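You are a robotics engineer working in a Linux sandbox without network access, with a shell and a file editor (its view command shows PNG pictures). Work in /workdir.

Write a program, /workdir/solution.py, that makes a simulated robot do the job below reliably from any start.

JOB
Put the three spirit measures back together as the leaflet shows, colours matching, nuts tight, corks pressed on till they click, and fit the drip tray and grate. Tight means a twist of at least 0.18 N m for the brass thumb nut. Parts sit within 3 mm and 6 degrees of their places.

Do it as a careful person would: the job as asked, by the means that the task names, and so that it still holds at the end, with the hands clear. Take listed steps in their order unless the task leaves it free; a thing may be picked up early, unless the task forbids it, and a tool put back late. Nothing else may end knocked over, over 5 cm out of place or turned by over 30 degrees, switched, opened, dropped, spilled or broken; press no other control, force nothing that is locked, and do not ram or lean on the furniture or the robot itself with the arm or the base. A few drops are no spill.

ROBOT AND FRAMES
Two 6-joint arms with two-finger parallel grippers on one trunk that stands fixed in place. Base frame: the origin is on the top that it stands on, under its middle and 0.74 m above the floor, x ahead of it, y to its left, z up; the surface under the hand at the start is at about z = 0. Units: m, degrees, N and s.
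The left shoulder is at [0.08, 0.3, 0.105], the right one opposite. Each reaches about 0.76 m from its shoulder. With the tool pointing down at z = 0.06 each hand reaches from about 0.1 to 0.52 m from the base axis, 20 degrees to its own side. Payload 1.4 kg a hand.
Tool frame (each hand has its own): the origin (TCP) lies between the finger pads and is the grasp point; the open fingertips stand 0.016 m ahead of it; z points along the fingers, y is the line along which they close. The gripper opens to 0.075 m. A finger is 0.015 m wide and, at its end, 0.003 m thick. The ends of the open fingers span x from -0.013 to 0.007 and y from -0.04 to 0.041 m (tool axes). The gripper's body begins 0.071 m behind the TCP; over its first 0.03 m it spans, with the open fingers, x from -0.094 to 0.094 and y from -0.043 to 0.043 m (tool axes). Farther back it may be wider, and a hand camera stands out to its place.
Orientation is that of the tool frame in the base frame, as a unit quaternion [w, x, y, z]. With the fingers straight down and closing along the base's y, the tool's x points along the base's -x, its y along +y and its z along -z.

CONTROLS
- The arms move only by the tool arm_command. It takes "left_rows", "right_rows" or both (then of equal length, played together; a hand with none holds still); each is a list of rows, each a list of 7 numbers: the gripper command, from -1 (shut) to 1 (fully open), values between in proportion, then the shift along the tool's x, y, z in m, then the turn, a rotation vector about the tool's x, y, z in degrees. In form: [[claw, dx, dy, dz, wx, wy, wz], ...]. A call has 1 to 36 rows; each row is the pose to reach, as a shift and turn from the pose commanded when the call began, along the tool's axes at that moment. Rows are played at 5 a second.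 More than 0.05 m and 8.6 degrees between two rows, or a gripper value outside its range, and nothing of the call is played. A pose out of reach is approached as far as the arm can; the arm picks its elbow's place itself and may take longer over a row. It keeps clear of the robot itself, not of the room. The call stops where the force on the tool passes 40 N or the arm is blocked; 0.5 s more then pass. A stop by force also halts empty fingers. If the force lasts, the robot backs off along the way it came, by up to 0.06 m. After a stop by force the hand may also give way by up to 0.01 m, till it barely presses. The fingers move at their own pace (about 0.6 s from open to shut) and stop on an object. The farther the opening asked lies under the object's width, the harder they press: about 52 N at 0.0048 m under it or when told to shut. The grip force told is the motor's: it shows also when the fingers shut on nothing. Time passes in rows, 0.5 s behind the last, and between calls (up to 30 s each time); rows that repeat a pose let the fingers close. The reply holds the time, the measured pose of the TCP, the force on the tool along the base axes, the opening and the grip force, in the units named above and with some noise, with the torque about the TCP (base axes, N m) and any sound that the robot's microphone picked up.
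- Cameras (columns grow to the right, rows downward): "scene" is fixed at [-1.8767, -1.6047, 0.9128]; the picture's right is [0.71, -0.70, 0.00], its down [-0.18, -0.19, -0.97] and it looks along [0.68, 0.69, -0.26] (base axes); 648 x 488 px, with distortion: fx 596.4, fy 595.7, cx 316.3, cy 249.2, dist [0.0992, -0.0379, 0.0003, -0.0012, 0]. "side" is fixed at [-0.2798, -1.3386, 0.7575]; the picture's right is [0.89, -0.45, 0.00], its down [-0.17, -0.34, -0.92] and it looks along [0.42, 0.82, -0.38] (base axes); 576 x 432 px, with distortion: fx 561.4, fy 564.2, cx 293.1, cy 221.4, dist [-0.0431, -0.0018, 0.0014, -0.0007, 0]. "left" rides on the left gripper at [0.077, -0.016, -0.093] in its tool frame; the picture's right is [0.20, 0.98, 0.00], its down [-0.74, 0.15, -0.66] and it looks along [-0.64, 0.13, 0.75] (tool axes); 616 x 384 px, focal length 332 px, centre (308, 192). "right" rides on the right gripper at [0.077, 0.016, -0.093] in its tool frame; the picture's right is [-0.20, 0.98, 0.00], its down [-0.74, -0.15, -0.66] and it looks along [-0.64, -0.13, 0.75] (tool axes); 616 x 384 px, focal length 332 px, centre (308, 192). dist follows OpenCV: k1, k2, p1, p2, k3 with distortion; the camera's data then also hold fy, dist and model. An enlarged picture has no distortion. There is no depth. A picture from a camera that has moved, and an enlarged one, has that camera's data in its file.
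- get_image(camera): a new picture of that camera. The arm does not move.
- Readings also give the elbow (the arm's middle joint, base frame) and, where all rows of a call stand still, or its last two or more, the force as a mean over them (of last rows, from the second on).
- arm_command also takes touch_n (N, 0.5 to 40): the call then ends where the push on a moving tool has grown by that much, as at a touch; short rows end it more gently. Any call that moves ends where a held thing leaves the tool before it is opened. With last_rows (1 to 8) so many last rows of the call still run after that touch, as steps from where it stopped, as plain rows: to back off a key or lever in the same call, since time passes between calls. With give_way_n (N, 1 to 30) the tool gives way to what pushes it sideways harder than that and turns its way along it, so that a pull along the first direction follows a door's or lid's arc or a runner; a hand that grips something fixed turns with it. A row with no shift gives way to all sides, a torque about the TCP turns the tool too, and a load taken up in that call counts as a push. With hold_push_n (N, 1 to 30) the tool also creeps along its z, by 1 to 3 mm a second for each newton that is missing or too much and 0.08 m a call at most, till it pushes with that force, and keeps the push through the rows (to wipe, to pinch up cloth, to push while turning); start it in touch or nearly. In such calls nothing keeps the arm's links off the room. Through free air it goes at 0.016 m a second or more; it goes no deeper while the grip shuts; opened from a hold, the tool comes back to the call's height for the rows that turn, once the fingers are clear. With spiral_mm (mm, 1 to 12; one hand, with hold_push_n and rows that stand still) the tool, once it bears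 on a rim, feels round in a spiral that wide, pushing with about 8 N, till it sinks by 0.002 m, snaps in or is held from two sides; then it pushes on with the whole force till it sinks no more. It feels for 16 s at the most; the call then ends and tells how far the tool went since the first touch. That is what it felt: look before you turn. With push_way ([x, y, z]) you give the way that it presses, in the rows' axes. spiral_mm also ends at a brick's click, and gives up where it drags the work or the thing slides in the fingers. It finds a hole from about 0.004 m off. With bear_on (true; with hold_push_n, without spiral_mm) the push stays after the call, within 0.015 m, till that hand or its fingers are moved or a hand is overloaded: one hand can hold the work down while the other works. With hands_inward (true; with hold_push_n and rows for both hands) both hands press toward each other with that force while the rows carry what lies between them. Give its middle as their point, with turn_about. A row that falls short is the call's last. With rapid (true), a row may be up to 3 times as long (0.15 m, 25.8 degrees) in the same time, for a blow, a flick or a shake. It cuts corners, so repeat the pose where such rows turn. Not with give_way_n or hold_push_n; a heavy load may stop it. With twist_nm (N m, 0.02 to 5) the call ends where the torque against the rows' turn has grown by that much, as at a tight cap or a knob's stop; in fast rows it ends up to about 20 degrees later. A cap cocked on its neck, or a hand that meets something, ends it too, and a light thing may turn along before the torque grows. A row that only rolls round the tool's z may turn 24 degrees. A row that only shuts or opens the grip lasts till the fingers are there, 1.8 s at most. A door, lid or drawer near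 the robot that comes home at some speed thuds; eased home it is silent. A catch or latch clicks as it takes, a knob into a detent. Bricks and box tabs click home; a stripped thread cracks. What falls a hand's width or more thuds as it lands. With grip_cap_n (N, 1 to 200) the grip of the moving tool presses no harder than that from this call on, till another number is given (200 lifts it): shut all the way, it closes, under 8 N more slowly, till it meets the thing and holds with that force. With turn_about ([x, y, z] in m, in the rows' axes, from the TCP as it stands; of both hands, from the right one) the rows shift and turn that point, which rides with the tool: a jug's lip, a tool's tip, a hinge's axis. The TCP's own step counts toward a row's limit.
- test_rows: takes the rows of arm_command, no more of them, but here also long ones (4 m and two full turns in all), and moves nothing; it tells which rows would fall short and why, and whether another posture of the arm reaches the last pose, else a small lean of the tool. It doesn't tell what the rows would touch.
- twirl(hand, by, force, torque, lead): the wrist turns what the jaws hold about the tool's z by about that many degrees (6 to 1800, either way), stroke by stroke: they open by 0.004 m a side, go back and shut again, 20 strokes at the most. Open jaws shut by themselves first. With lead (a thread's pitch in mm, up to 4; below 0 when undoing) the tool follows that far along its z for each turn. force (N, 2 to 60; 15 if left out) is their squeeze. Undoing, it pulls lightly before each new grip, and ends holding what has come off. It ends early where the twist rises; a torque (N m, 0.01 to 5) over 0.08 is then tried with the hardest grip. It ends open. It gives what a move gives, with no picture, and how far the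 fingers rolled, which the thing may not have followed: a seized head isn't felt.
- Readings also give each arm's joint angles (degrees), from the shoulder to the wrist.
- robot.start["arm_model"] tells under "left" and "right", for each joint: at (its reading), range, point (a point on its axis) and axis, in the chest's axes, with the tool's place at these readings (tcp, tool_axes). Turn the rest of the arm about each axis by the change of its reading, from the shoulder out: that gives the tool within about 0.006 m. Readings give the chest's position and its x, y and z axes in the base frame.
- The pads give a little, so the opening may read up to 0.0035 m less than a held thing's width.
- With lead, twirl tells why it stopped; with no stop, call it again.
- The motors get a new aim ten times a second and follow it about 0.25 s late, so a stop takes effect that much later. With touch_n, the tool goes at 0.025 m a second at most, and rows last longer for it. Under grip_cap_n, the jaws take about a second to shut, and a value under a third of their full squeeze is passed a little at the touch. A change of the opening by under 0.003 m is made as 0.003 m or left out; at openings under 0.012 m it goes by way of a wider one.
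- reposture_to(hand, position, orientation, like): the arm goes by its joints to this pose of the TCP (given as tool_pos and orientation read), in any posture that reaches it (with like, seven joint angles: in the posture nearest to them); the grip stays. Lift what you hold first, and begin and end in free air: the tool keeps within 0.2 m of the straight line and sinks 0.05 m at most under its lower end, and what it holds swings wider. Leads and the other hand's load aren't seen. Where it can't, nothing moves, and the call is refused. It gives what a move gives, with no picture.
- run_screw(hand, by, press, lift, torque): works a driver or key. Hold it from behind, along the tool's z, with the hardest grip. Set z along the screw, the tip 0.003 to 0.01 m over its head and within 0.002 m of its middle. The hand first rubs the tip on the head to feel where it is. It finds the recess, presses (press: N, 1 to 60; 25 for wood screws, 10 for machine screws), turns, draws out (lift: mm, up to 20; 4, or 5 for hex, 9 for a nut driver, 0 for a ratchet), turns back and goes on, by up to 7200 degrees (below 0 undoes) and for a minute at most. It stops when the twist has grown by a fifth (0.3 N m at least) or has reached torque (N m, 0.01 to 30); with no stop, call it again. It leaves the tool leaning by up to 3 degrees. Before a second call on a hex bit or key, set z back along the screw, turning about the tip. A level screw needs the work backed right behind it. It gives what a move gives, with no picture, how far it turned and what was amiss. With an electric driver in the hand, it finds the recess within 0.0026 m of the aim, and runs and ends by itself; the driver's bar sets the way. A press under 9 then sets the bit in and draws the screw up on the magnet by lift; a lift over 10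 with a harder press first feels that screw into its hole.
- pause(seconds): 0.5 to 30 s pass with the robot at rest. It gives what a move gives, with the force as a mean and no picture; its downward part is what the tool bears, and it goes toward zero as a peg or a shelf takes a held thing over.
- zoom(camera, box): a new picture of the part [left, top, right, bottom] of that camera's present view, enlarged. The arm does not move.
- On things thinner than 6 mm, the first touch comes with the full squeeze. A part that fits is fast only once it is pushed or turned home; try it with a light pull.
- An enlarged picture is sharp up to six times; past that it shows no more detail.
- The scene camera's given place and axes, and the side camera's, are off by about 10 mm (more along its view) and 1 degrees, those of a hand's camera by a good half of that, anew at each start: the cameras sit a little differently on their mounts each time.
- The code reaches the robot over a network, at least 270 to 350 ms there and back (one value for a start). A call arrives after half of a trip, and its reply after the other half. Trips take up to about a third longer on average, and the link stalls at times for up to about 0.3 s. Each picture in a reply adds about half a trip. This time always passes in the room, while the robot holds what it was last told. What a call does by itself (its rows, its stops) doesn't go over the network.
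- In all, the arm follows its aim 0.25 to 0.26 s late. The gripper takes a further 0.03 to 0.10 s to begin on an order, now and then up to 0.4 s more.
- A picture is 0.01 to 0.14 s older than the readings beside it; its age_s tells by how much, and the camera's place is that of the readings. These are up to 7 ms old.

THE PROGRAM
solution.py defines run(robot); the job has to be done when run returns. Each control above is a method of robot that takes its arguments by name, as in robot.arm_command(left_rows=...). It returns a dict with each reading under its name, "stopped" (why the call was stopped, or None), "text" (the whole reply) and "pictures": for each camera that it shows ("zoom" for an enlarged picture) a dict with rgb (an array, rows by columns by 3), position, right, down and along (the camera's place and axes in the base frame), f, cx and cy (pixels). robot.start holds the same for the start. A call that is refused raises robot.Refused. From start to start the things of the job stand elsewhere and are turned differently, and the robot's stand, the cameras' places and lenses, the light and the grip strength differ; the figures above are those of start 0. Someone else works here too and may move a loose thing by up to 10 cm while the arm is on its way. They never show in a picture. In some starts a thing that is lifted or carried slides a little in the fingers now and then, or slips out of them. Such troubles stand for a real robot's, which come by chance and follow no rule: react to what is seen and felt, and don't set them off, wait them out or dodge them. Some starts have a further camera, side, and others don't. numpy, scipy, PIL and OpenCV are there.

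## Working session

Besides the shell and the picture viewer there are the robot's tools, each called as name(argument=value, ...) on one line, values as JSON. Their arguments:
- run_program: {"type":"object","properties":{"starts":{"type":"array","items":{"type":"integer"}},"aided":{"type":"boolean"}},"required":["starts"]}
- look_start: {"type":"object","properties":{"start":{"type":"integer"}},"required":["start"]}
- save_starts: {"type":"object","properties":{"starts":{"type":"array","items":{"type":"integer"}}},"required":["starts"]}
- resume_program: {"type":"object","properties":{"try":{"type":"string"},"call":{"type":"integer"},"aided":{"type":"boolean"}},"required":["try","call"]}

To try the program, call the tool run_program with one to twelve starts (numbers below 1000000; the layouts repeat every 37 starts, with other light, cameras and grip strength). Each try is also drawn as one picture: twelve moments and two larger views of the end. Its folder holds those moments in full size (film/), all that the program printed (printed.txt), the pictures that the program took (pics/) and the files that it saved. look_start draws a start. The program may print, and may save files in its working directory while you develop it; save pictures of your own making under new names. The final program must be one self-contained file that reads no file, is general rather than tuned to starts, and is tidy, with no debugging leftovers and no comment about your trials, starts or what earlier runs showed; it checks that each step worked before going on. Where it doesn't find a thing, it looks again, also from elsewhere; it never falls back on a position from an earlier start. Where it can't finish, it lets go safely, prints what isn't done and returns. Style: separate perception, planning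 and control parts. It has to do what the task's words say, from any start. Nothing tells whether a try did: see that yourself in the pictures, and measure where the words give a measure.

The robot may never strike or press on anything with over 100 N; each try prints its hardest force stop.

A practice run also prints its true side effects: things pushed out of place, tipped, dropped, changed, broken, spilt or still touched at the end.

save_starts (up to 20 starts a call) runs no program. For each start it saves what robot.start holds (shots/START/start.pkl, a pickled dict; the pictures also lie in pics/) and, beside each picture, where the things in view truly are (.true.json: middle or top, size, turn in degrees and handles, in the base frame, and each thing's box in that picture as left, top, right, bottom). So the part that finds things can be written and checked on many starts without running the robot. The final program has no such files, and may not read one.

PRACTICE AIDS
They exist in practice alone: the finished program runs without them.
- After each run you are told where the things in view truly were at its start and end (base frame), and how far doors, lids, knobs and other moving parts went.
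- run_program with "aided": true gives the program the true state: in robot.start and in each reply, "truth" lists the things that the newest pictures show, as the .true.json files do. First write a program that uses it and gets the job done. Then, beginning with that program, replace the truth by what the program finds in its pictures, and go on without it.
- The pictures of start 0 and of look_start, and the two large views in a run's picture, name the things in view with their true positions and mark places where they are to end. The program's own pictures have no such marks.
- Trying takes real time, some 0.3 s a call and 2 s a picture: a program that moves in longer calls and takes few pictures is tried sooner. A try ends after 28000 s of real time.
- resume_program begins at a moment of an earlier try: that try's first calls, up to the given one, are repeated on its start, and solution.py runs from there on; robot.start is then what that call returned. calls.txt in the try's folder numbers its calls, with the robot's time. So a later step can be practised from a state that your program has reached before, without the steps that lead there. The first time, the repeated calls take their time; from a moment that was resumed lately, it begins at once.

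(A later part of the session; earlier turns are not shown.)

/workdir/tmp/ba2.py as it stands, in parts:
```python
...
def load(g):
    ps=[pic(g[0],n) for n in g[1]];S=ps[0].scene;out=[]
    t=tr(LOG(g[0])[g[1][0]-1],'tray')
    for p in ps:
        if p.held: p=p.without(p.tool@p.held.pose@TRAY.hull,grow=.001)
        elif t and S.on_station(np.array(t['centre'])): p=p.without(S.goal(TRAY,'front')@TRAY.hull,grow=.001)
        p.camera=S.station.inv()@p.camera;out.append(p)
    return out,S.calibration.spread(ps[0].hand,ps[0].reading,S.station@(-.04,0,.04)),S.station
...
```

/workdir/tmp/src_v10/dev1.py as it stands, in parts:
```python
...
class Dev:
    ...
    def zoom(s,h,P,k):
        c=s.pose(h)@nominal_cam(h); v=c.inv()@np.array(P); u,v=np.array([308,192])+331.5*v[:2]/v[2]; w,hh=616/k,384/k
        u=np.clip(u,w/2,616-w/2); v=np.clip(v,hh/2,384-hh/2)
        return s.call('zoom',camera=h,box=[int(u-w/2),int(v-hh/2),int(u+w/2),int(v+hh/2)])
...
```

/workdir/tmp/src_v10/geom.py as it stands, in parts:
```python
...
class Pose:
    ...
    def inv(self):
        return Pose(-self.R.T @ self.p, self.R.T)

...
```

```bash
cd /workdir; cat /sys/fs/cgroup/memory.events /sys/fs/cgroup/memory.max /sys/fs/cgroup/memory.peak 2>&1 | tr '\n' ' '; free -m; dmesg 2>/dev/null | tail -3; grep -h "down 8.0 at" runs/039_*/notes.txt | cut -c1-60 | tr '\n' ';'; echo; grep -h "check nut" runs/039_*/notes.txt | cut -c1-90 | head -12; grep -n "NUT\b\|NUT_REST\|reversible\|turned_over\|self.rests" src/things.py src/find.py; cat src/head.py
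cat > tmp/cm.py <<'E'
import sys,pickle,numpy as np
from scipy.spatial.transform import Rotation as Ro
np.set_printoptions(precision=1,suppress=True)
for run in sys.argv[1:]:
  D=pickle.load(open('/workdir/runs/039_start%s/log.pkl'%run,'rb'));L=D['log']
  P=lambda o,h:(np.array(o[h+'_tool_pos']),Ro.from_quat(np.roll(o[h+'_orientation'],-1)))
  for h in ('left','right'):
    p,R=P(D['start'],h);hist=[];ev=[]
    for n,c in enumerate(L,1):
      if 'out' not in c: continue
      o=c['out']
      if c['name']=='reposture_to' and c['args']['hand']==h: p=np.array(c['args']['position']);R=Ro.from_quat(np.roll(c['args']['orientation'],-1));ev.append('%dfix'%n)
      if c['name']=='arm_command' and h+'_rows' in c['args']:
        r=np.array(c['args'][h+'_rows'])[-1];p=p+R.apply(r[1:4]);R=R*Ro.from_rotvec(r[4:],degrees=True)
        if o['stopped']: p,R=P(o,h);ev.append('%d%s'%(n,'L' if "row's line" in o['text'] else 'm'))
        elif 'as far as the arm' in o['text']: ev.append('%dshort'%n)
        elif len(c['args'][h+'_rows'])>10 : hist.append((n,np.linalg.norm(P(o,h)[0]-p)*1000))
    hist=np.array(hist);print(run,h,' '.join('%d:%.0f'%(b[0,0],np.median(b[:,1])) for b in np.array_split(hist,min(len(hist),14))),'|',' '.join(ev))
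E
python3 tmp/cm.py 61 100 42 37
```

```text
cat: /sys/fs/cgroup/memory.events: No such file or directory cat: /sys/fs/cgroup/memory.max: No such file or directory cat: /sys/fs/cgroup/memory.peak: No such file or directory                total        used        free      shared  buff/cache   available
Mem:            3987         451        3178          13         638        3535
Swap:              0           0           0
 688   down 8.0 at 7.9 [-1.6 -0.5] [ 1.4 -0.9  4.1]; 827   down 8.0 at 7.8 [-0.375 -0.292] [ 3.2 -3.3  4. ]; 964   down 8.0 at 8.1 [-0.6 -1.3] [0.9 0.4 5. ]; 718   down 8.0 at 3.8 [-2.5  0.2] [ 2.5 -0.7  2.1]; 783   down 8.0 at 7.7 [-0.5 -1.4] [1.1 2.6 3.6]; 929   down 8.0 at 7.7 [ 0.549 -0.913] [0.9 1.7 3.3];1096   down 8.0 at 7.8 [-0.88   0.073] [ 2.2 -0.5  4.3]; 802   down 8.0 at 7.4 [0.3 2.1] [ 1.2 -2.1  4.8]; 947   down 8.0 at 7.8 [-1.4 -0.9] [1.7 0.2 3.9];1104   down 8.0 at 7.5 [-1.5 -0. ] [ 1.7 -0.1  3.9]; 722   down 8.0 at 8.0 [-1.   0.6] [ 1.4 -0.5  3.4]; 876   down 8.0 at 7.6 [-0.846 -0.826] [0.4 0.1 4.3];1012   down 8.0 at 7.9 [-0.2 -1.3] [2.1 2.8 2.2]; 643   down 8.0 at 7.8 [-0.846 -0.44 ] [ 0.5 -0.7  4.3]; 803   down 8.0 at 7.6 [-0.489  0.396] [ 3.4 -0.8  4. ]; 942   down 8.0 at 7.6 [-0.4  1.1] [ 1.3 -1.3  3.5]; 751   down 8.0 at 8.0 [-0.058 -0.72 ] [2.3 6.7 5.8]; 916   down 8.0 at 7.6 [ 0.476 -0.61 ] [1.4 2.5 2.2];1055   down 8.0 at 7.4 [ 1.4 -0.7] [2.2 1.9 3.1]; 730   down 8.0 at 7.7 [-0.459 -0.458] [ 1.2 -0.5  3.1]; 859   down 8.0 at 7.7 [-0.546 -0.98 ] [1.4 1.4 6. ]; 993   down 8.0 at 7.8 [-1.4  0.1] [0.1 0.2 3.7]; 675   down 8.0 at 8.0 [-2.2  0.8] [1.1 1.  4. ]; 822   down 8.0 at 6.5 [0.546 0.131] [-0.4  1.6  0.8];1003   down 8.0 at 11.5 [1.8 2.4] [-0.6 -2.8  5. ]; 743   down 8.0 at 8.1 [-0.5  2. ] [ 0.4 -1.6  3.4]; 884   down 8.0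 at 7.8 [-0.393 -1.001] [1.7 1.8 3.2];1021   down 8.0 at 8.1 [-1.6 -0.1] [3.2 0.  3.7];
 693 check nut red [1.6 8.1 0.3] [-1.5  0.6  8.1] 0.68
 832 check nut green [1.3 8.2 0.3] [-1.1  0.7  8.2] 0.72
 969 check nut yellow [0.9 8.3 0.3] [-0.6 -0.7  8.3] 0.59
 723 check nut red [ 0.56  -0.302  0.132] [-0.153  0.547 -0.302] 0.59
1018 check nut red [0.896 0.097 0.228] [-0.178  0.902  0.098] 0.61
1313 check nut red [ 0.853 -0.121  0.117] [-0.431  0.75  -0.121] 0.58
1609 check nut red [ 0.537 -0.023  0.017] [-0.077  0.531 -0.023] 0.56
1911 check nut red [0.788 0.005 0.347] [-0.066  0.793  0.005] 0.6
2206 check nut red [ 0.349 -0.532  0.289] [ 0.354 -0.132 -0.532] 0.55
2515 check nut red [0.717 0.025 0.095] [-0.061  0.719  0.025] 0.61
2834 check nut red [0.761 0.15  0.9  ] [-0.241  0.817  0.151] 0.6
3144 check nut red [ 0.506 -0.113  0.187] [-0.133  0.496 -0.113] 0.6
src/things.py:98:        self.width, self.squeeze, self.rests = width, squeeze, rests
src/things.py:101:        self.reversible = self.round and len(rests) == 2
src/things.py:102:        self.turned_over = Pose((0, 0, height), about(1, np.pi))
src/things.py:124:def round_kind(name, colour, profile, rings, squeeze, hold, floor, depth=0.009, reversible=True, more_grasps=()):
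src/things.py:127:    turned_over = Pose((0, 0, height), about(1, np.pi))
src/things.py:129:    rests = [Pose(), Pose((-height / 2, 0, radius), about(1, np.pi / 2))] + [turned_over] * (not reversible)
src/things.py:151:    return round_kind(colour + ' head', colour, profile, rings, 30, 0.0135, 0.005, reversible=False)
src/things.py:158:    return round_kind('cork', 'tan', profile, rings, 200, 0.011, 0.002, reversible=False, more_grasps=by_ends)
src/things.py:200:NUT_REST, CORK_GAP = 0.008, 0.0053      # a loose nut over its head; a pressed cork over its nut
src/things.py:206:NUT = drum_kind('nut', 'yellow', 0.0133, 0.012, 0.0004, 0.0053, 25, 0.0025)
src/things.py:210:NEEDED = {**dict.fromkeys((RING, FLOAT, NUT, CORK), 3), **dict.fromkeys((*TUBES.values(), *HEADS.values(), TRAY, GRATE), 1)}
src/things.py:214:         for kinds in (RING, FLOAT, TUBES, HEADS, NUT, CORK) for colour in COLOURS] + [(TRAY, 'front'), (GRATE, 'front')]
src/things.py:221:    stack = [RING, TUBES[place], HEADS[place], NUT, CORK]
src/things.py:222:    feet = np.cumsum([BEAM_HIGH[2], RING.height, stack[1].height - SPIGOT, stack[2].height, NUT.height + CORK_GAP])
src/find.py:10:OPAQUE = [RING, FLOAT, NUT, CORK, *HEADS.values()]
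"""Puts the bank of three spirit measures together with two arms and their hand cameras."""
import copy
import itertools
import re

import cv2
import numpy as np
from scipy import ndimage
from scipy.spatial.transform import Rotation

HANDS = ('left', 'right')
UP = np.array([0.0, 0.0, 1.0])
61 left 7:2 77:3 380:6 577:7 1239:8 1384:9 1444:9 1479:13 1510:13 1553:13 1591:6 1636:5 1648:4 1686:5 | 2fix
61 right 33:3 219:3 451:5 701:2 762:1 788:2 829:2 889:1 915:2 941:1 1023:1 1057:1 1189:4 1555:3 | 5fix 439L 644short 647fix 651L 820m 955m 1103m 1191L 1283L 1430L
100 left 7:3 211:4 483:3 705:1 725:2 745:1 768:2 845:2 865:2 885:2 907:2 1190:4 1389:4 1523:4 | 2fix 786m 925m 1100L 1192L 1343L
100 right 33:3 389:3 626:3 980:3 996:3 1012:3 1026:3 1050:4 1150:12 1281:13 1530:16 1605:15 1666:11 1769:5 | 5fix 1062m 1651m
42 left 7:3 214:3 462:6 653:3 683:2 712:2 777:2 833:1 857:1 887:2 962:2 984:2 1006:2 1139:3 | 2fix 604L 758m 899m 1038m 1211short 1218fix
42 right 33:2 62:4 456:3 541:2 1083:6 1117:5 1147:4 1172:5 1229:4 1274:4 1313:5 1378:4 1409:16 1431:3 | 5fix 1071L 1248L
37 left 7:3 174:3 411:4 567:4 665:4 799:2 809:2 820:2 830:2 840:2 850:3 860:2 874:2 1333:5 | 2fix 188L 886m 1335L
37 right 33:3 128:3 354:4 542:3 754:4 951:1 976:1 1005:2 1040:2 1122:1 1150:1 1186:3 1280:3 1448:4 | 5fix 1056m 1204m
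```

```bash
cd /workdir/runs; awk '/== state cork yellow/{f=1} f' 039_start100/notes.txt | grep -v "  station\|view " | head -70 | cut -c1-150; grep -h -B3 -A3 "TROUBLE" 039_start61/notes.txt | head -8 | cut -c1-220;  grep -h "as far as the arm" 039_start{77,61,100,67,37,39,41,42,44}/notes.txt | cut -c1-200
```

```text
1474 == state cork yellow t=2507 cpu=183
1479 inspect tray -> tray [0.519 0.403 0.007] [0. 0. 1.] 0.84
1479 move tray left cost 2.03 lean -8.0 None False
1483 take tray left [-0.215 -0.683 -0.757] 0.63
1492 gripped 0.002 52.6 [ 1.5 -1.3  0.9]
1494   held tray [-1.6  0.2 -2.6] [ 0.3 -1.2  0.6] 0.78 137 gap 0.002
1494 bring 2.3
1497   held tray [-2.2  0.5 -1.5] [ 0.225 -0.518 -0.181] 0.75 139 gap 0.002
1499   held tray [-1.5  0.4 -2.3] [-0.087 -0.644  0.532] 0.77 139 gap 0.002
1503 under [-0.723  0.338 -0.483]
1505   held tray [-1.5  0.5 -2.4] [ 0.178 -0.822  0.574] 0.77 139 gap 0.002
1509   landed -1.0 []
1511   nestled 0.4 []
1526 check tray front [1.3 5.  4.8] [1.7 0.8 2.7] 0.6
1534 check tray front [1.6 3.5 2.6] [1.7 1.  2.2] 0.52
1539 check tray front [1.4 6.4 6.3] [1.7 1.  2. ] 0.56
1539 move tray right cost 1.56 lean 45.0 None False
1542 retake
1543 take tray right [-0.3 -1.4 -0.7] 0.51
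1556 gripped 0.0 35.1 [ 24.5 -13.3  -1.9]
1556 TROUBLE the fingers did not close on the tray
1559   # the right forearm leant on something, up to 4 N
1559 TROUBLE the right arm touched something
1572 check tray front [1.3 0.2 0.3] [-0.7  1.1 -0.2] 0.57
1572 == state tray front t=2660 cpu=200
1576 inspect grate -> grate [ 0.42  -0.241  0.011] [0. 0. 1.] 0.69
1576 move grate right cost 2.73 lean 23.0 None False
1580 take grate right [-1.6  1.6 -0. ] 0.7
1590 gripped 0.0034 52.1 [ 16.6 -13.6   0. ]
1592   held grate [ 2.7  0.2 -1. ] [0.115 0.969 0.577] 0.57 222 gap 0.0034
1592 bring 2.1
1595   held grate [ 2.6  0.2 -0.6] [0.028 0.7   0.586] 0.58 223 gap 0.0034
1597   held grate [ 2.4 -0.2 -1.6] [-0.56   0.407  0.565] 0.59 220 gap 0.0034
1600 under [  4.3 -18.   21.3]
1602   held grate [ 2.5 -0.1 -1.8] [-0.1  0.3  1.3] 0.58 221 gap 0.0034
1605   landed 36.7 []
1606   nestled 15.5 []
1608   held grate [ 3.3 -0.  -1.9] [-1.009 -0.789  1.001] 0.69 212 gap 0.0034
1613   landed -3.9 []
1615   nestled -0.5 []
1616   held grate [ 2.8 -0.2 -2.8] [-0.82  -0.174  0.811] 0.75 214 gap 0.0034
1616   seated [ -1.6 -12.7   1.6] [12.4  5.3  2.6]
1633 check grate front [15.2  3.5  1.1] [  2.3 -15.2   1.5] 0.65
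1640 check grate front [15.2  3.5  1.1] [  2.4 -15.3   1.4] 0.72
1640 move grate right cost 9.18 lean 23.0 None False
1645 retake
1646 take grate right [-1.5  0.7 -0.6] 0.8
1651   # stopped in row 1 (right hand): the force on the tool passed its limit at 40 N (the readings are from after the stop); the commanded pose is n
1651 TROUBLE the right arm was held up: stopped in row 1 (right hand): the force on the tool passed its limit at 40 N (the readings are from after the
1664 check grate front [15.3  3.5  1.1] [  2.5 -15.4   1.4] 0.67
1671 check grate front [15.3  3.4  1.1] [  2.5 -15.4   1.3] 0.72
1671 move grate right cost 11.03 lean 23.0 None False
1676 retake
1677 take grate right [-1.7  1.1 -0.7] 0.76
1689 gripped 0.0031 52.5 [-0.3  8.2 -1.5]
1691   held grate [0.037 0.044 0.844] [-0.3  1.5  0.2] 0.74 214 gap 0.0031
1693   held grate [-0.039  0.063  0.5  ] [-0.286  0.701 -0.007] 0.76 213 gap 0.0031
1698   landed -2.0 []
1700   nestled 1.7 []
1701   held grate [-0.494  0.015  0.745] [-0.263 -0.611 -0.552] 0.74 210 gap 0.0034
1701   seated [ -2.5 -11.9   1. ] [11.9  3.1  1.1]
1718 check grate front [13.2  4.2  1.2] [ -2.2 -13.3   1.9] 0.65
1725 check grate front [13.1  4.4  1.3] [ -2.3 -13.2   2.1] 0.71
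1725 move grate right cost 6.65 lean 23.0 None False
1730 retake
1731 take grate right [-0.6  0.7 -1.1] 0.77
1743 gripped 0.0034 52.1 [ 2.8  6.9 -1.1]
1745   held grate [0.789 0.202 0.155] [ 0.411  0.872 -0.06 ] 0.7 218 gap 0.0034
1747   held grate [0.72  0.024 0.383] [-0.109  0.437 -0.206] 0.76 213 gap 0.0034
1752   landed -1.5 []
 636 take yellow head right [0.045 0.129 0.22 ] 0.87
 643 gripped 0.042 29.3 [-5.4  0.6  7.1]
 644   # right hand out of reach, approached as far as the arm can: row 1 (row 1: the arm would meet the robot's body; short by 0.004 m and 0.0 degrees)
 644 TROUBLE the right arm fell short
 645 escape 12 True [-1.2]
 651   # stopped in row 6 (right hand): the force on the tool changed by as much as was asked; the commanded pose now lies on the row's line, as far along as the tool got
 651 laid [-1.6  1.1  0.7]
--
 316   # right hand out of reach, approached as far as the arm can: row 1 (row 1: the arm would meet the robot's body; short by 0.004 m and 0.0 degrees)
 318   # right hand out of reach, approached as far as the arm can: row 1 (row 1: the arm would meet the robot's body; short by 0.01 m and 0.0 degrees)
 644   # right hand out of reach, approached as far as the arm can: row 1 (row 1: the arm would meet the robot's body; short by 0.004 m and 0.0 degrees)
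1211   # left hand out of reach, approached as far as the arm can: row 2 (row 2: the arm would meet the robot's body; short by 0.006 m and 0.0 degrees)
 337   # left hand out of reach, approached as far as the arm can: row 1 (row 1: the arm would meet the robot's body; short by 0.005 m and 2.0 degrees)
 537   # left hand out of reach, approached as far as the arm can: row 3 (row 3: the arm would meet the robot's body; short by 0.003 m and 0.0 degrees)
 538   # left hand out of reach, approached as far as the arm can: row 1 (row 1: the arm would meet the robot's body; short by 0.004 m and 0.0 degrees)
```

```bash
cd /workdir; cat src/things.py; ls runs/039_start103/pics | awk -F_ '$1>=655 && $1<=730' | grep png | tr '\n' ' '
```

```text
# ---------------------------------------------------------------- the things of the job
# Station frame: the origin is on the table under the green rod, x points to the back, y to the red rod.

COLOURS = ('red', 'green', 'yellow')
ROD_Y = {'red': 0.085, 'green': 0.0, 'yellow': -0.085}
ROD_TOP = {'red': 0.1893, 'green': 0.2033, 'yellow': 0.2233}
PIN_LENGTH, THREAD_LENGTH = 0.0245, 0.01
PLATE_LOW, PLATE_HIGH = (-0.1054, -0.1343, 0.0), (0.0392, 0.1343, 0.0053)
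BEAM_LOW, BEAM_HIGH = (-0.0276, -0.1243, 0.0534), (0.0276, 0.1243, 0.078)
SEAT_RADIUS, SEAT_TOP = 0.01524, 0.0944
RIB_TOP, TRAY_X = 0.0093, -0.0699
CORNERS = ((1, 1), (1, -1), (-1, -1), (-1, 1))


def rod_shape(colour):
    top = ROD_TOP[colour]
    thread = top - PIN_LENGTH - THREAD_LENGTH
    shape = Shape()
    shape.cylinder(SEAT_RADIUS, BEAM_HIGH[2], 0.0911, rims=(0.5, 1))
    shape.circle(0.0134, SEAT_TOP)
    shape.posts.append((0, 0, 0.0134, 0.0911, SEAT_TOP))
    shape.cylinder(0.00397, SEAT_TOP, thread, rims=(0, 0), step=0.0025)
    shape.cylinder(0.00394, thread, top - PIN_LENGTH, rims=(0, 0), weight=0.5)
    shape.cylinder(0.0028, top - 0.023, top - 0.0013, rims=(0, 0.5), step=0.0015)
    shape.circle(0.002, top)
    return shape


def base_shape():
    """The station with nothing on it."""
    shape = Shape()
    shape.box(PLATE_LOW, PLATE_HIGH, weight=0)
    shape.box(BEAM_LOW, BEAM_HIGH, rounding=0.0016, step=0.004)
    (front, _, _), (back, left, top), rounding = PLATE_LOW, PLATE_HIGH, 0.0071
    middles = [(x, side * (left - rounding), top) for x, side in
               ((back - rounding, 1), (front + rounding, 1), (front + rounding, -1), (back - rounding, -1))]
    shape.outline([middle + about(2, np.radians(90 * corner + turn))[:, 0] * rounding
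                   for corner, middle in enumerate(middles) for turn in (0, 30, 60, 90)], step=0.005)
    for side in (1, -1):
        for x in (-0.0919, 0.0274):
            shape.outline((x, side * 0.1259, 0.006) + about(2, np.arange(6) * np.pi / 3)[..., 0] * 0.0041)
        shape.box((-0.021, side * 0.1096 - 0.0071, top), (0.021, side * 0.1096 + 0.0071, BEAM_LOW[2]), weight=0)
        for i, j in CORNERS:
            foot = np.array([i * 0.021, side * 0.1096 + j * 0.0071, 0.008])
            shape.line(foot, foot + 0.042 * UP, step=0.004, weight=0.5)
        for x, y, half in ((TRAY_X, 0.1131, (0.0146, 0.0017)), (-0.1004, 0.0751, (0.0017, 0.0147)),
                           (-0.0393, 0.0751, (0.0017, 0.0147))):
            middle = np.array([x, side * y])
            shape.box((*middle - half, top), (*middle + half, RIB_TOP), step=0.0042)
    for colour, y in ROD_Y.items():
        shape.include(rod_shape(colour), np.array([0, y, 0]))
        shape.outline([(-0.0282, y + 0.019 + i * 0.0082, 0.0654 + j * 0.00745) for i, j in CORNERS])
        shape.line((-0.028, y, 0.0613), (-0.046, y, 0.0613), 0.0039)
        shape.box((-0.052, y - 0.003, 0.0466), (-0.027, y + 0.003, 0.0646), weight=0)
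    return shape


# Fingers, in the tool frame, with y counted outward from the pad.
FINGER_EDGES = np.array([
    [[3.3, 0, 16], [-7.4, 0, 16.1]], [[-7.4, 0, 16.1], [-23.7, 0, -2.1]], [[3.3, 0, 16], [3.6, 2.2, 16.5]],
    [[3.6, 3.1, 15.6], [3.8, 7.7, -11.3]], [[3.8, 7.7, -11.3], [2.3, 13.1, -22.6]]]) / 1000
FINGER_HULLS = [np.array(corners) / 1000 for corners in (
    [[3.5, 0, 16.5], [-7.5, 0, 16.5], [3.6, 3.2, 16.5], [-7.5, 3.2, 16.5],
     [3.8, 0, -11], [3.8, 7.8, -11], [-32, 0, -11], [-32, 7.8, -11]],
    [[3.8, 0, -11], [3.8, 7.8, -11], [-32, 0, -11], [-32, 7.8, -11],
     [3.8, 2, -70], [3.8, 25, -70], [0, 27, -48], [-85, 2, -70], [-85, 25, -70]])]
PALM_HULL = corners_of((-0.094, -0.045, -0.1), (0.007, 0.045, -0.068))
FINGER_TIP = np.array([[0.0033, 0, 0.016], [-0.0074, 0, 0.016]])
PADS = np.array([-0.003, 0.0, 0.009])       # where the fingers hold a part
FULL_OPENING = 0.075


def fingers_shape(gap):
    shape = Shape()
    for side in (1, -1):
        for a, b in (FINGER_EDGES + (0, gap / 2, 0)) * (1, side, 1):
            shape.line(a, b, step=0.0015)
    return shape


def nominal_mount(hand):
    """The hand camera's pose in the tool frame, as built."""
    side = side_of(hand)
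    right, along = unit([-0.2022 * side, 0.9793, 0]), unit([-0.6428, -0.1327 * side, 0.7545])
    return Pose((0.0775, 0.016 * side, -0.0935), np.c_[right, np.cross(along, right), along])


class Kind:
    """A sort of part. Its frame stands in the middle of its foot, z up as it sits when fitted.

    grasps are tool poses in that frame, symmetries the poses in which the part looks the same, and rests the
    ways it can lie on the table. It is held by a place 'width' wide, with 'squeeze' newtons."""

    def __init__(self, name, colour, shape, half_size, height, width, squeeze, grasps, symmetries, rests):
        self.name, self.colour, self.shape, self.half_size, self.height = name, colour, shape, np.array(half_size), height
        self.width, self.squeeze, self.rests = width, squeeze, rests
        self.grasps, self.symmetries = Pose.stack(grasps), Pose.stack(symmetries)
        self.round = half_size[0] == half_size[1]
        self.reversible = self.round and len(rests) == 2
        self.turned_over = Pose((0, 0, height), about(1, np.pi))
        self.middle = np.array([0, 0, height / 2])
        around = np.radians(np.arange(0, 360, 30 if self.round else 90) + 45)
        rim = np.c_[np.cos(around), np.sin(around)] * half_size * (1.04 if self.round else 2 ** 0.5)
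        self.hull = np.array([(x, y, z) for x, y in rim for z in (0, height)])
        cells = [max(1, round(size / 0.016)) for size in (2 * half_size[0], 2 * half_size[1], height)]
        grid = itertools.product(*[(np.arange(n) + 0.5) / n - 0.5 for n in cells])
        self.cells = np.array([c for c in grid if not self.round or np.hypot(*c[:2]) < 0.4]) * (*2 * self.half_size, height)
        self.cells += self.middle
        self.cell_radius = min(0.011, 0.7 * height)

    def width_in(self, grasp):
        """How wide the part is between the fingers, for a tool pose in its frame or an array of them."""
        return np.where(np.abs(grasp.R[..., 2, 1]) > 0.7, self.height, self.width)


def grasp_at(point, heading, lean, floor, depth=0.009):
    """The tool with the given point between its pads, raised where its tips would reach below 'floor'."""
    tool = Pose(point, tool_axes(heading, lean)) @ Pose((0.003, 0, -depth))
    return tool.raised(max(0.0, floor - (tool @ FINGER_TIP)[:, 2].min()))


def round_kind(name, colour, profile, rings, squeeze, hold, floor, depth=0.009, reversible=True, more_grasps=()):
    radius, height = np.max(profile, axis=0)
    grasps = [grasp_at((0, 0, hold), 0, lean, floor, depth) for lean in LEANS] + list(more_grasps)
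    turned_over = Pose((0, 0, height), about(1, np.pi))
    spins = [Pose(R=about(2, spin)) for spin in np.radians(np.arange(0, 360, 10))]
    rests = [Pose(), Pose((-height / 2, 0, radius), about(1, np.pi / 2))] + [turned_over] * (not reversible)
    return Kind(name, colour, Shape().turned(profile, rings), (radius, radius), height, 2 * radius, squeeze, grasps,
                spins, rests)


def drum_kind(name, colour, radius, height, chamfer, hole, squeeze, floor):
    low, high = chamfer, height - chamfer
    rings = [(radius, low, 1), (radius, high, 1), (radius - chamfer, height, 0.4), (radius - chamfer, 0, 0.4),
             (hole, height, 1), (hole, 0, 1)]
    profile = [(radius - chamfer, 0), (radius, low), (radius, high), (radius - chamfer, height)]
    return round_kind(name, colour, profile, rings, squeeze, height / 2, floor)


def tube_kind(colour, height):
    radius = 0.01955
    rings = [(radius, z, weight) for edge, weight in ((0, 0.3), (BAND[0], 1), (BAND[1], 1)) for z in (edge, height - edge)]
    return round_kind(colour + ' tube', colour, [(radius, 0), (radius, height)], rings, 20, height - 0.028, 0.01, depth=0.005)


def head_kind(colour):
    profile = [(0.015, 0), (0.015, 0.002), (0.0152, 0.004), (0.0152, 0.0075), (0.02145, 0.0075), (0.02145, 0.0194), (0.0209, 0.02)]
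    rings = [(0.02145, 0.0075, 1), (0.02145, 0.0194, 1), (0.0209, 0.02, 0.4), (0.00555, 0.02, 1), (0.0145, 0, 0.3)]
    return round_kind(colour + ' head', colour, profile, rings, 30, 0.0135, 0.005, reversible=False)


def cork_kind():
    profile = [(0.0112, 0), (0.01155, 0.0174), (0.0089, 0.0298)]
    rings = [(0.0112, 0, 1), (0.01155, 0.0174, 0.5), (0.0089, 0.0298, 1), (0.0042, 0, 1), (0.0028, 0.0298, 1)]
    by_ends = [Pose((0, 0, 0.0149), about(0, turn)) @ Pose((0.003, 0, -0.009)) for turn in (np.pi / 2, -np.pi / 2)]
    return round_kind('cork', 'tan', profile, rings, 200, 0.011, 0.002, reversible=False, more_grasps=by_ends)


def long_kind(name, shape, half_size, height, holds, floor):
    """Each hold is a point near one end and the heading of the thin wall that is pinched there; the other end has its like."""
    grasps = [grasp_at(np.multiply(point, (1, end, 1)), heading + turn, lean, floor) for point, heading in holds
              for end in (1, -1) for turn in (0, np.pi) for lean in np.radians(np.arange(-60, 61, 7.5))]
    rests = [Pose(), Pose((-height / 2, 0, half_size[0]), about(1, np.pi / 2))]
    return Kind(name, None, shape, half_size, height, 0.003, 200, grasps, [Pose(), Pose(R=about(2, np.pi))], rests)


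def tray_kind():
    (x, y), top, bead, wall, floor = (0.02715, 0.11), 0.0172, 0.001, 0.0029, 0.0037
    shape = Shape()
    shape.box((-x, -y, 0), (x, y, floor), bead, weight=0)
    for side in (1, -1):
        shape.box((side * (x - bead) - bead, -y, 0), (side * (x - bead) + bead, y, top), bead, weight=0)
        shape.box((-x, side * (y - bead) - bead, 0), (x, side * (y - bead) + bead, top), bead, weight=0)
        for inset, z, radius, weight in ((bead, top - bead, bead, 1), (bead, bead, bead, 1), (wall, floor, 0, 0.5)):
            shape.line((side * (x - inset), -0.104, z), (side * (x - inset), 0.104, z), radius, 0.004, weight)
            shape.line((-0.021, side * (y - inset), z), (0.021, side * (y - inset), z), radius, 0.002, 1.5 * weight)
    holds = [((-0.026, 0.075, 0.013), np.pi / 2), ((-0.026, 0.093, 0.013), np.pi / 2), ((0, 0.1087, 0.013), 0)]
    return long_kind('tray', shape, (x, y), top, holds, 0.0065)


def grate_kind():
    shape, half, end, top = Shape(), 0.0027, 0.1055, 0.0128
    for x in np.arange(-2, 3) * 0.01028:
        shape.box((x - half, -end, GRATE_LEGS), (x + half, end, top), weight=0)
        for side in (1, -1):
            shape.line((x + side * half, -0.103, top), (x + side * half, 0.103, top), step=0.006)
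            shape.line((x - 0.0018, side * end, top), (x + 0.0018, side * end, top), weight=2)
    for y in (0.0426, -0.0426):
        shape.box((-0.0014, y - 0.0109, top), (0.0014, y + 0.0109, 0.026), step=0.0021, weight=1.5)
    for y in (-0.1006, 0, 0.1006):
        shape.box((-0.0225, y - 0.0019, 0), (0.0225, y + 0.0019, GRATE_LEGS), step=0.004, weight=0.4)
        for side in (1, -1):
            shape.line((-0.021, y + side * 0.0019, GRATE_LEGS), (0.021, y + side * 0.0019, GRATE_LEGS), step=0.003)
    return long_kind('grate', shape, (0.0233, end), 0.026, [((0, 0.0426, 0.021), np.pi / 2)], 0.0158)


SPIGOT, TRAY_FLOOR, GRATE_LEGS = 0.007, 0.0034, 0.01
NUT_REST, CORK_GAP = 0.008, 0.0053      # a loose nut over its head; a pressed cork over its nut
PITCH = 0.00125
BAND = (0.0112, 0.0158)         # of a tube, from either end
LEANS = np.radians(np.arange(-175, 181, 5))
RING = drum_kind('ring', 'orange', 0.02205, 0.008, 0.0005, 0.0157, 8, 0.001)
FLOAT = drum_kind('float', 'blue', 0.0105, 0.0171, 0.0006, 0.00585, 25, 0.003)
NUT = drum_kind('nut', 'yellow', 0.0133, 0.012, 0.0004, 0.0053, 25, 0.0025)
TUBES = {colour: tube_kind(colour, height) for colour, height in zip(COLOURS, (0.055, 0.069, 0.089))}
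HEADS = {colour: head_kind(colour) for colour in COLOURS}
CORK, TRAY, GRATE = cork_kind(), tray_kind(), grate_kind()
NEEDED = {**dict.fromkeys((RING, FLOAT, NUT, CORK), 3), **dict.fromkeys((*TUBES.values(), *HEADS.values(), TRAY, GRATE), 1)}

# The leaflet's steps. A place is the colour of a rod, or the front of the station.
STEPS = [(kinds[colour] if isinstance(kinds, dict) else kinds, colour)
         for kinds in (RING, FLOAT, TUBES, HEADS, NUT, CORK) for colour in COLOURS] + [(TRAY, 'front'), (GRATE, 'front')]


def goal_of(kind, place):
    """Where a part belongs, in the station's frame."""
    if not kind.round:
        return Pose((TRAY_X, 0, PLATE_HIGH[2] + TRAY_FLOOR * (kind is GRATE)))
    stack = [RING, TUBES[place], HEADS[place], NUT, CORK]
    feet = np.cumsum([BEAM_HIGH[2], RING.height, stack[1].height - SPIGOT, stack[2].height, NUT.height + CORK_GAP])
    return Pose((0, ROD_Y[place], SEAT_TOP if kind is FLOAT else feet[stack.index(kind)]))
656_zoom.png 660_left.png 661_zoom.png 665_zoom.png 681_zoom.png 684_zoom.png 685_left.png 687_zoom.png 688_left.png 695_zoom.png 696_left.png 699_zoom.png 700_left.png 705_zoom.png 711_right.png 712_zoom.png 718_zoom.png 728_zoom.png 
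```

```bash
cd /workdir; python3 - <<'E'
import cv2,numpy as np,glob
fs=[f for f in sorted(glob.glob('runs/039_start103/pics/*zoom.png')) if 620<=int(f.split('/')[-1].split('_')[0])<=720]
print([f.split('/')[-1] for f in fs])
ims=[cv2.putText(cv2.resize(cv2.imread(f),(462,288)),f.split('/')[-1],(5,20),0,.6,(0,0,255),2) for f in fs[-16:]]
while len(ims)%4: ims.append(ims[0]*0)
cv2.imwrite('tmp/m.png',np.vstack([np.hstack(ims[i:i+4]) for i in range(0,len(ims),4)]))
E
cat > tmp/cm2.py <<'E'
import sys,pickle,numpy as np
from scipy.spatial.transform import Rotation as Ro
np.set_printoptions(precision=1,suppress=True)
for run,h,lo in (('61','left',0),('100','right',1040)):
    D=pickle.load(open('/workdir/runs/039_start%s/log.pkl'%run,'rb'));L=D['log']
    P=lambda o,h:(np.array(o[h+'_tool_pos']),Ro.from_quat(np.roll(o[h+'_orientation'],-1)))
    p,R=P(D['start'],h);out=[]
    for n,c in enumerate(L,1):
      if 'out' not in c: continue
      o=c['out']
      if c['name']=='reposture_to' and c['args']['hand']==h: p=np.array(c['args']['position']);R=Ro.from_quat(np.roll(c['args']['orientation'],-1))
      if c['name']=='arm_command' and h+'_rows' in c['args']:
        r=np.array(c['args'][h+'_rows'])[-1];p=p+R.apply(r[1:4]);R=R*Ro.from_rotvec(r[4:],degrees=True)
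        if o['stopped']: print('stop',n,(P(o,h)[0]-p)*1000,o['stopped'][:220]);p,R=P(o,h)
        elif len(c['args'][h+'_rows'])>10 and n>lo: out.append('%d %s %s %s'%(n,(p*100).round(),(P(o,h)[0]-p)*1000,(P(o,h)[1]*R.inv()).as_rotvec(degrees=True)))
    print(run,*out[::max(1,len(out)//22)],sep='\n')
E
python3 tmp/cm2.py; grep -h "reposture" runs/039_start61/calls.txt | head -3; python3 - <<'E'
import pickle
L=pickle.load(open('/workdir/runs/039_start61/log.pkl','rb'))['log']
for n in (2,647): print(L[n-1]['args'],L[n-1]['out']['time_s']-L[n-2]['out']['time_s'],[ (L[k]['out'][L[n-1]['args']['hand']+'_tool_pos']) for k in (n-2,n-1)],L[n-1]['out']['text'][:200])
E
```

```text
['627_zoom.png', '631_zoom.png', '634_zoom.png', '646_zoom.png', '650_zoom.png', '656_zoom.png', '661_zoom.png', '665_zoom.png', '681_zoom.png', '684_zoom.png', '687_zoom.png', '695_zoom.png', '699_zoom.png', '705_zoom.png', '712_zoom.png', '718_zoom.png']
61
7 [30. 24. 37.] [ 0.7  1.5 -1.9] [0.5 0.5 0.2]
32 [18. 40. 28.] [ 0.1 -0.4  0.2] [-0.3 -0.2  0.3]
77 [ 30. -10.  20.] [ 2.3  0.2 -3. ] [0.3 1.1 0.4]
104 [17. 40. 27.] [ 2.   0.2 -1.1] [-0.1  0.1 -0.2]
380 [17. 40. 27.] [ 0.1 -1.6 -3.3] [-0.7  0.9  0.2]
551 [ 20. -21.   6.] [4.7 0.2 5.2] [-0.4 -0.   0.6]
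577 [17. 40. 27.] [ 3.7 -0.9  0.5] [-0.1  0.   0.5]
1220 [ 35. -24.  21.] [5.8 4.1 0.2] [0.1 0.8 0.5]
1239 [17. 40. 27.] [2.9 1.3 1.8] [ 0.1 -0.2  1. ]
1353 [52. 14.  6.] [3.6 5.1 3.1] [ 0.3 -0.4  0.9]
1384 [ 25. -12.  -2.] [ 11.1 -30.3  33.8] [-8.8 -2.5 -1.9]
1402 [17. 40. 27.] [3.  0.7 2.5] [ 0.5 -0.5  0.4]
1459 [ 27. -20.  10.] [11.2  8.4 -2.9] [ 1.  -0.1  1.3]
1479 [ 28. -18.   0.] [  5.5 -15.7  29.9] [-5.7 -0.7 -0.4]
1500 [17. 40. 27.] [1.4 1.8 2.5] [ 0.5 -0.7  1.5]
1532 [ 28. -16.  -1.] [  8.7 -20.2  38.1] [-6.8 -1.5 -0.6]
1553 [17. 40. 27.] [4.3 3.  2.1] [ 0.6 -0.6  0.9]
1580 [ 23. -22.  12.] [11.8  4.9  2.6] [-0.  -0.3  0.9]
1606 [ 29. -16.   8.] [11.9  5.   5. ] [-0.4 -0.8  1. ]
1636 [-11.  46.  37.] [ 0.8 -4.1 -2.2] [-0.1 -0.7  0.5]
1645 [ 7. 13. 28.] [ 3.5 -1.9  2.6] [-0.4  1.1  0.7]
1665 [30. 24. 36.] [ 4.5  5.  -2.8] [0.7 0.1 0.9]
1686 [17. 40. 27.] [1.8 1.6 0.7] [ 0.  -0.1  1.2]
1734 [17. 40. 27.] [3.5 2.9 1.2] [ 0.9 -0.7  1.3]
stop 1062 [ 0.7 -3.   2.1] stopped in row 31 (right hand): the torque grew by the amount asked; the commanded pose is now the measured one
stop 1651 [ 24.5 -51.5  73. ] stopped in row 1 (right hand): the force on the tool passed its limit at 40 N (the readings are from after the stop); the commanded pose is now the measured one
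100
1044 [34. -3. 21.] [-1.6 -1.2  1.1] [-0.  -0.4  0.1]
1056 [34. -3. 21.] [ 0.4 -1.2  1.7] [ 0.1 -0.7  0.2]
1077 [ 19. -41.  28.] [ 4.4  0.2 -3.4] [0.4 0.  0.1]
1128 [34. 13. 22.] [ 2.3 -2.4  6.1] [ 1.  -0.  -0.1]
1150 [ 19. -40.  28.] [ 7.8 -5.4 -4.1] [ 0.5  0.1 -0.2]
1223 [34.  5. 25.] [ 7.4 -7.7  5.6] [ 0.9  0.  -0.1]
1242 [32.  1. 27.] [ 8.3 -7.2 -0.2] [ 0.5 -0.3 -0.3]
1249 [ 19. -41.  28.] [ 9.  -8.6 -0.1] [-0.2 -0.2  0.1]
1291 [34.  5. 22.] [ 7.9 -6.4 12.2] [ 2.3 -1.5 -0.4]
1304 [28.  5. 25.] [ 8.9 -7.7 -0.4] [ 0.6  0.3 -0.3]
1392 [34.  5. 26.] [11.3 -9.1 -5.4] [-0.6  0.2 -0. ]
1530 [21.  2.  9.] [11.4 -8.  -0.2] [ 0.  -0.5 -0. ]
1542 [25.  9.  7.] [13.3 -8.5 -1. ] [-0.4 -0.8 -0.1]
1574 [ 37. -22.  13.] [10.6 -7.8  2.9] [ 0.1 -1.  -0.2]
1594 [27.  8. 12.] [ 10.9 -14.4  -6.1] [-0.7  0.2 -0.3]
1606 [28.  8.  8.] [  3.9 -16.8 -18.5] [-3.   2.3 -0.2]
1630 [23.  7. 10.] [10.8 -9.9 -3.8] [ 0.3  0.4 -0.8]
1645 [28.  6. 10.] [10.1 -9.9 -0.5] [ 0.3 -0.2 -0.4]
1666 [ 19. -40.  28.] [  5.2   1.  -10.4] [-0.   0.   0.7]
1699 [27. 10.  2.] [ 1.3 -3.3 22.2] [ 0.4 -1.4 -0.6]
1720 [ 19. -40.  28.] [  5.4  -0.1 -10. ] [0.4 0.1 0.8]
1753 [27. 10.  2.] [ 1.2 -3.2 21.7] [ 0.  -1.3 -0.6]
1774 [ 19. -40.  28.] [  4.5   0.4 -11.1] [0.1 0.1 0.8]
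1807 [28. 10.  5.] [-2.6  3.1  0.6] [ 0.5  0.4 -0.1]
1830 [23.  7. 10.] [ 0.2  1.3 -3.7] [ 1.1  0.5 -0.1]
2 3.4 s reposture_to
5 9.1 s reposture_to
647 1044.1 s reposture_to
{'hand': 'left', 'position': [0.3657, 0.2966, 0.3079], 'orientation': [0.331, 0.001, 0.944, -0.005], 'like': [0.4, -6.1, 0.0, 71.8, 75.8, 89.6, 0.3]} 1.0 [[0.3657, 0.2966, 0.3079], [0.3657, 0.2959, 0.3087]] time_s: 3.4
left_tool_pos: [0.3657, 0.2959, 0.3087]
left_orientation: [0.332, 0.002, 0.943, -0.006]
left_contact_force: [0.3, 0.0, 3.1]
left_wrist_torque: [-0.01, 0.05, 0.01]
left_finger_gap: 0.075
le
{'hand': 'right', 'position': [0.1424, -0.4245, 0.0625], 'orientation': [-0.171, -0.04, 0.982, -0.068], 'like': [-28.6, -7.4, 0.0, 132.6, 68.1, 106.7, -31.3]} 1.199999999999818 [[0.1424, -0.4245, 0.0625], [0.1425, -0.4244, 0.0623]] time_s: 1044.1
left_tool_pos: [0.172, 0.3958, 0.2683]
left_orientation: [0.257, -0.345, 0.896, 0.106]
left_contact_force: [-0.4, -0.5, -0.6]
left_wrist_torque: [0.02, -0.03, 0.01]
left_finger_gap: 0.0
```

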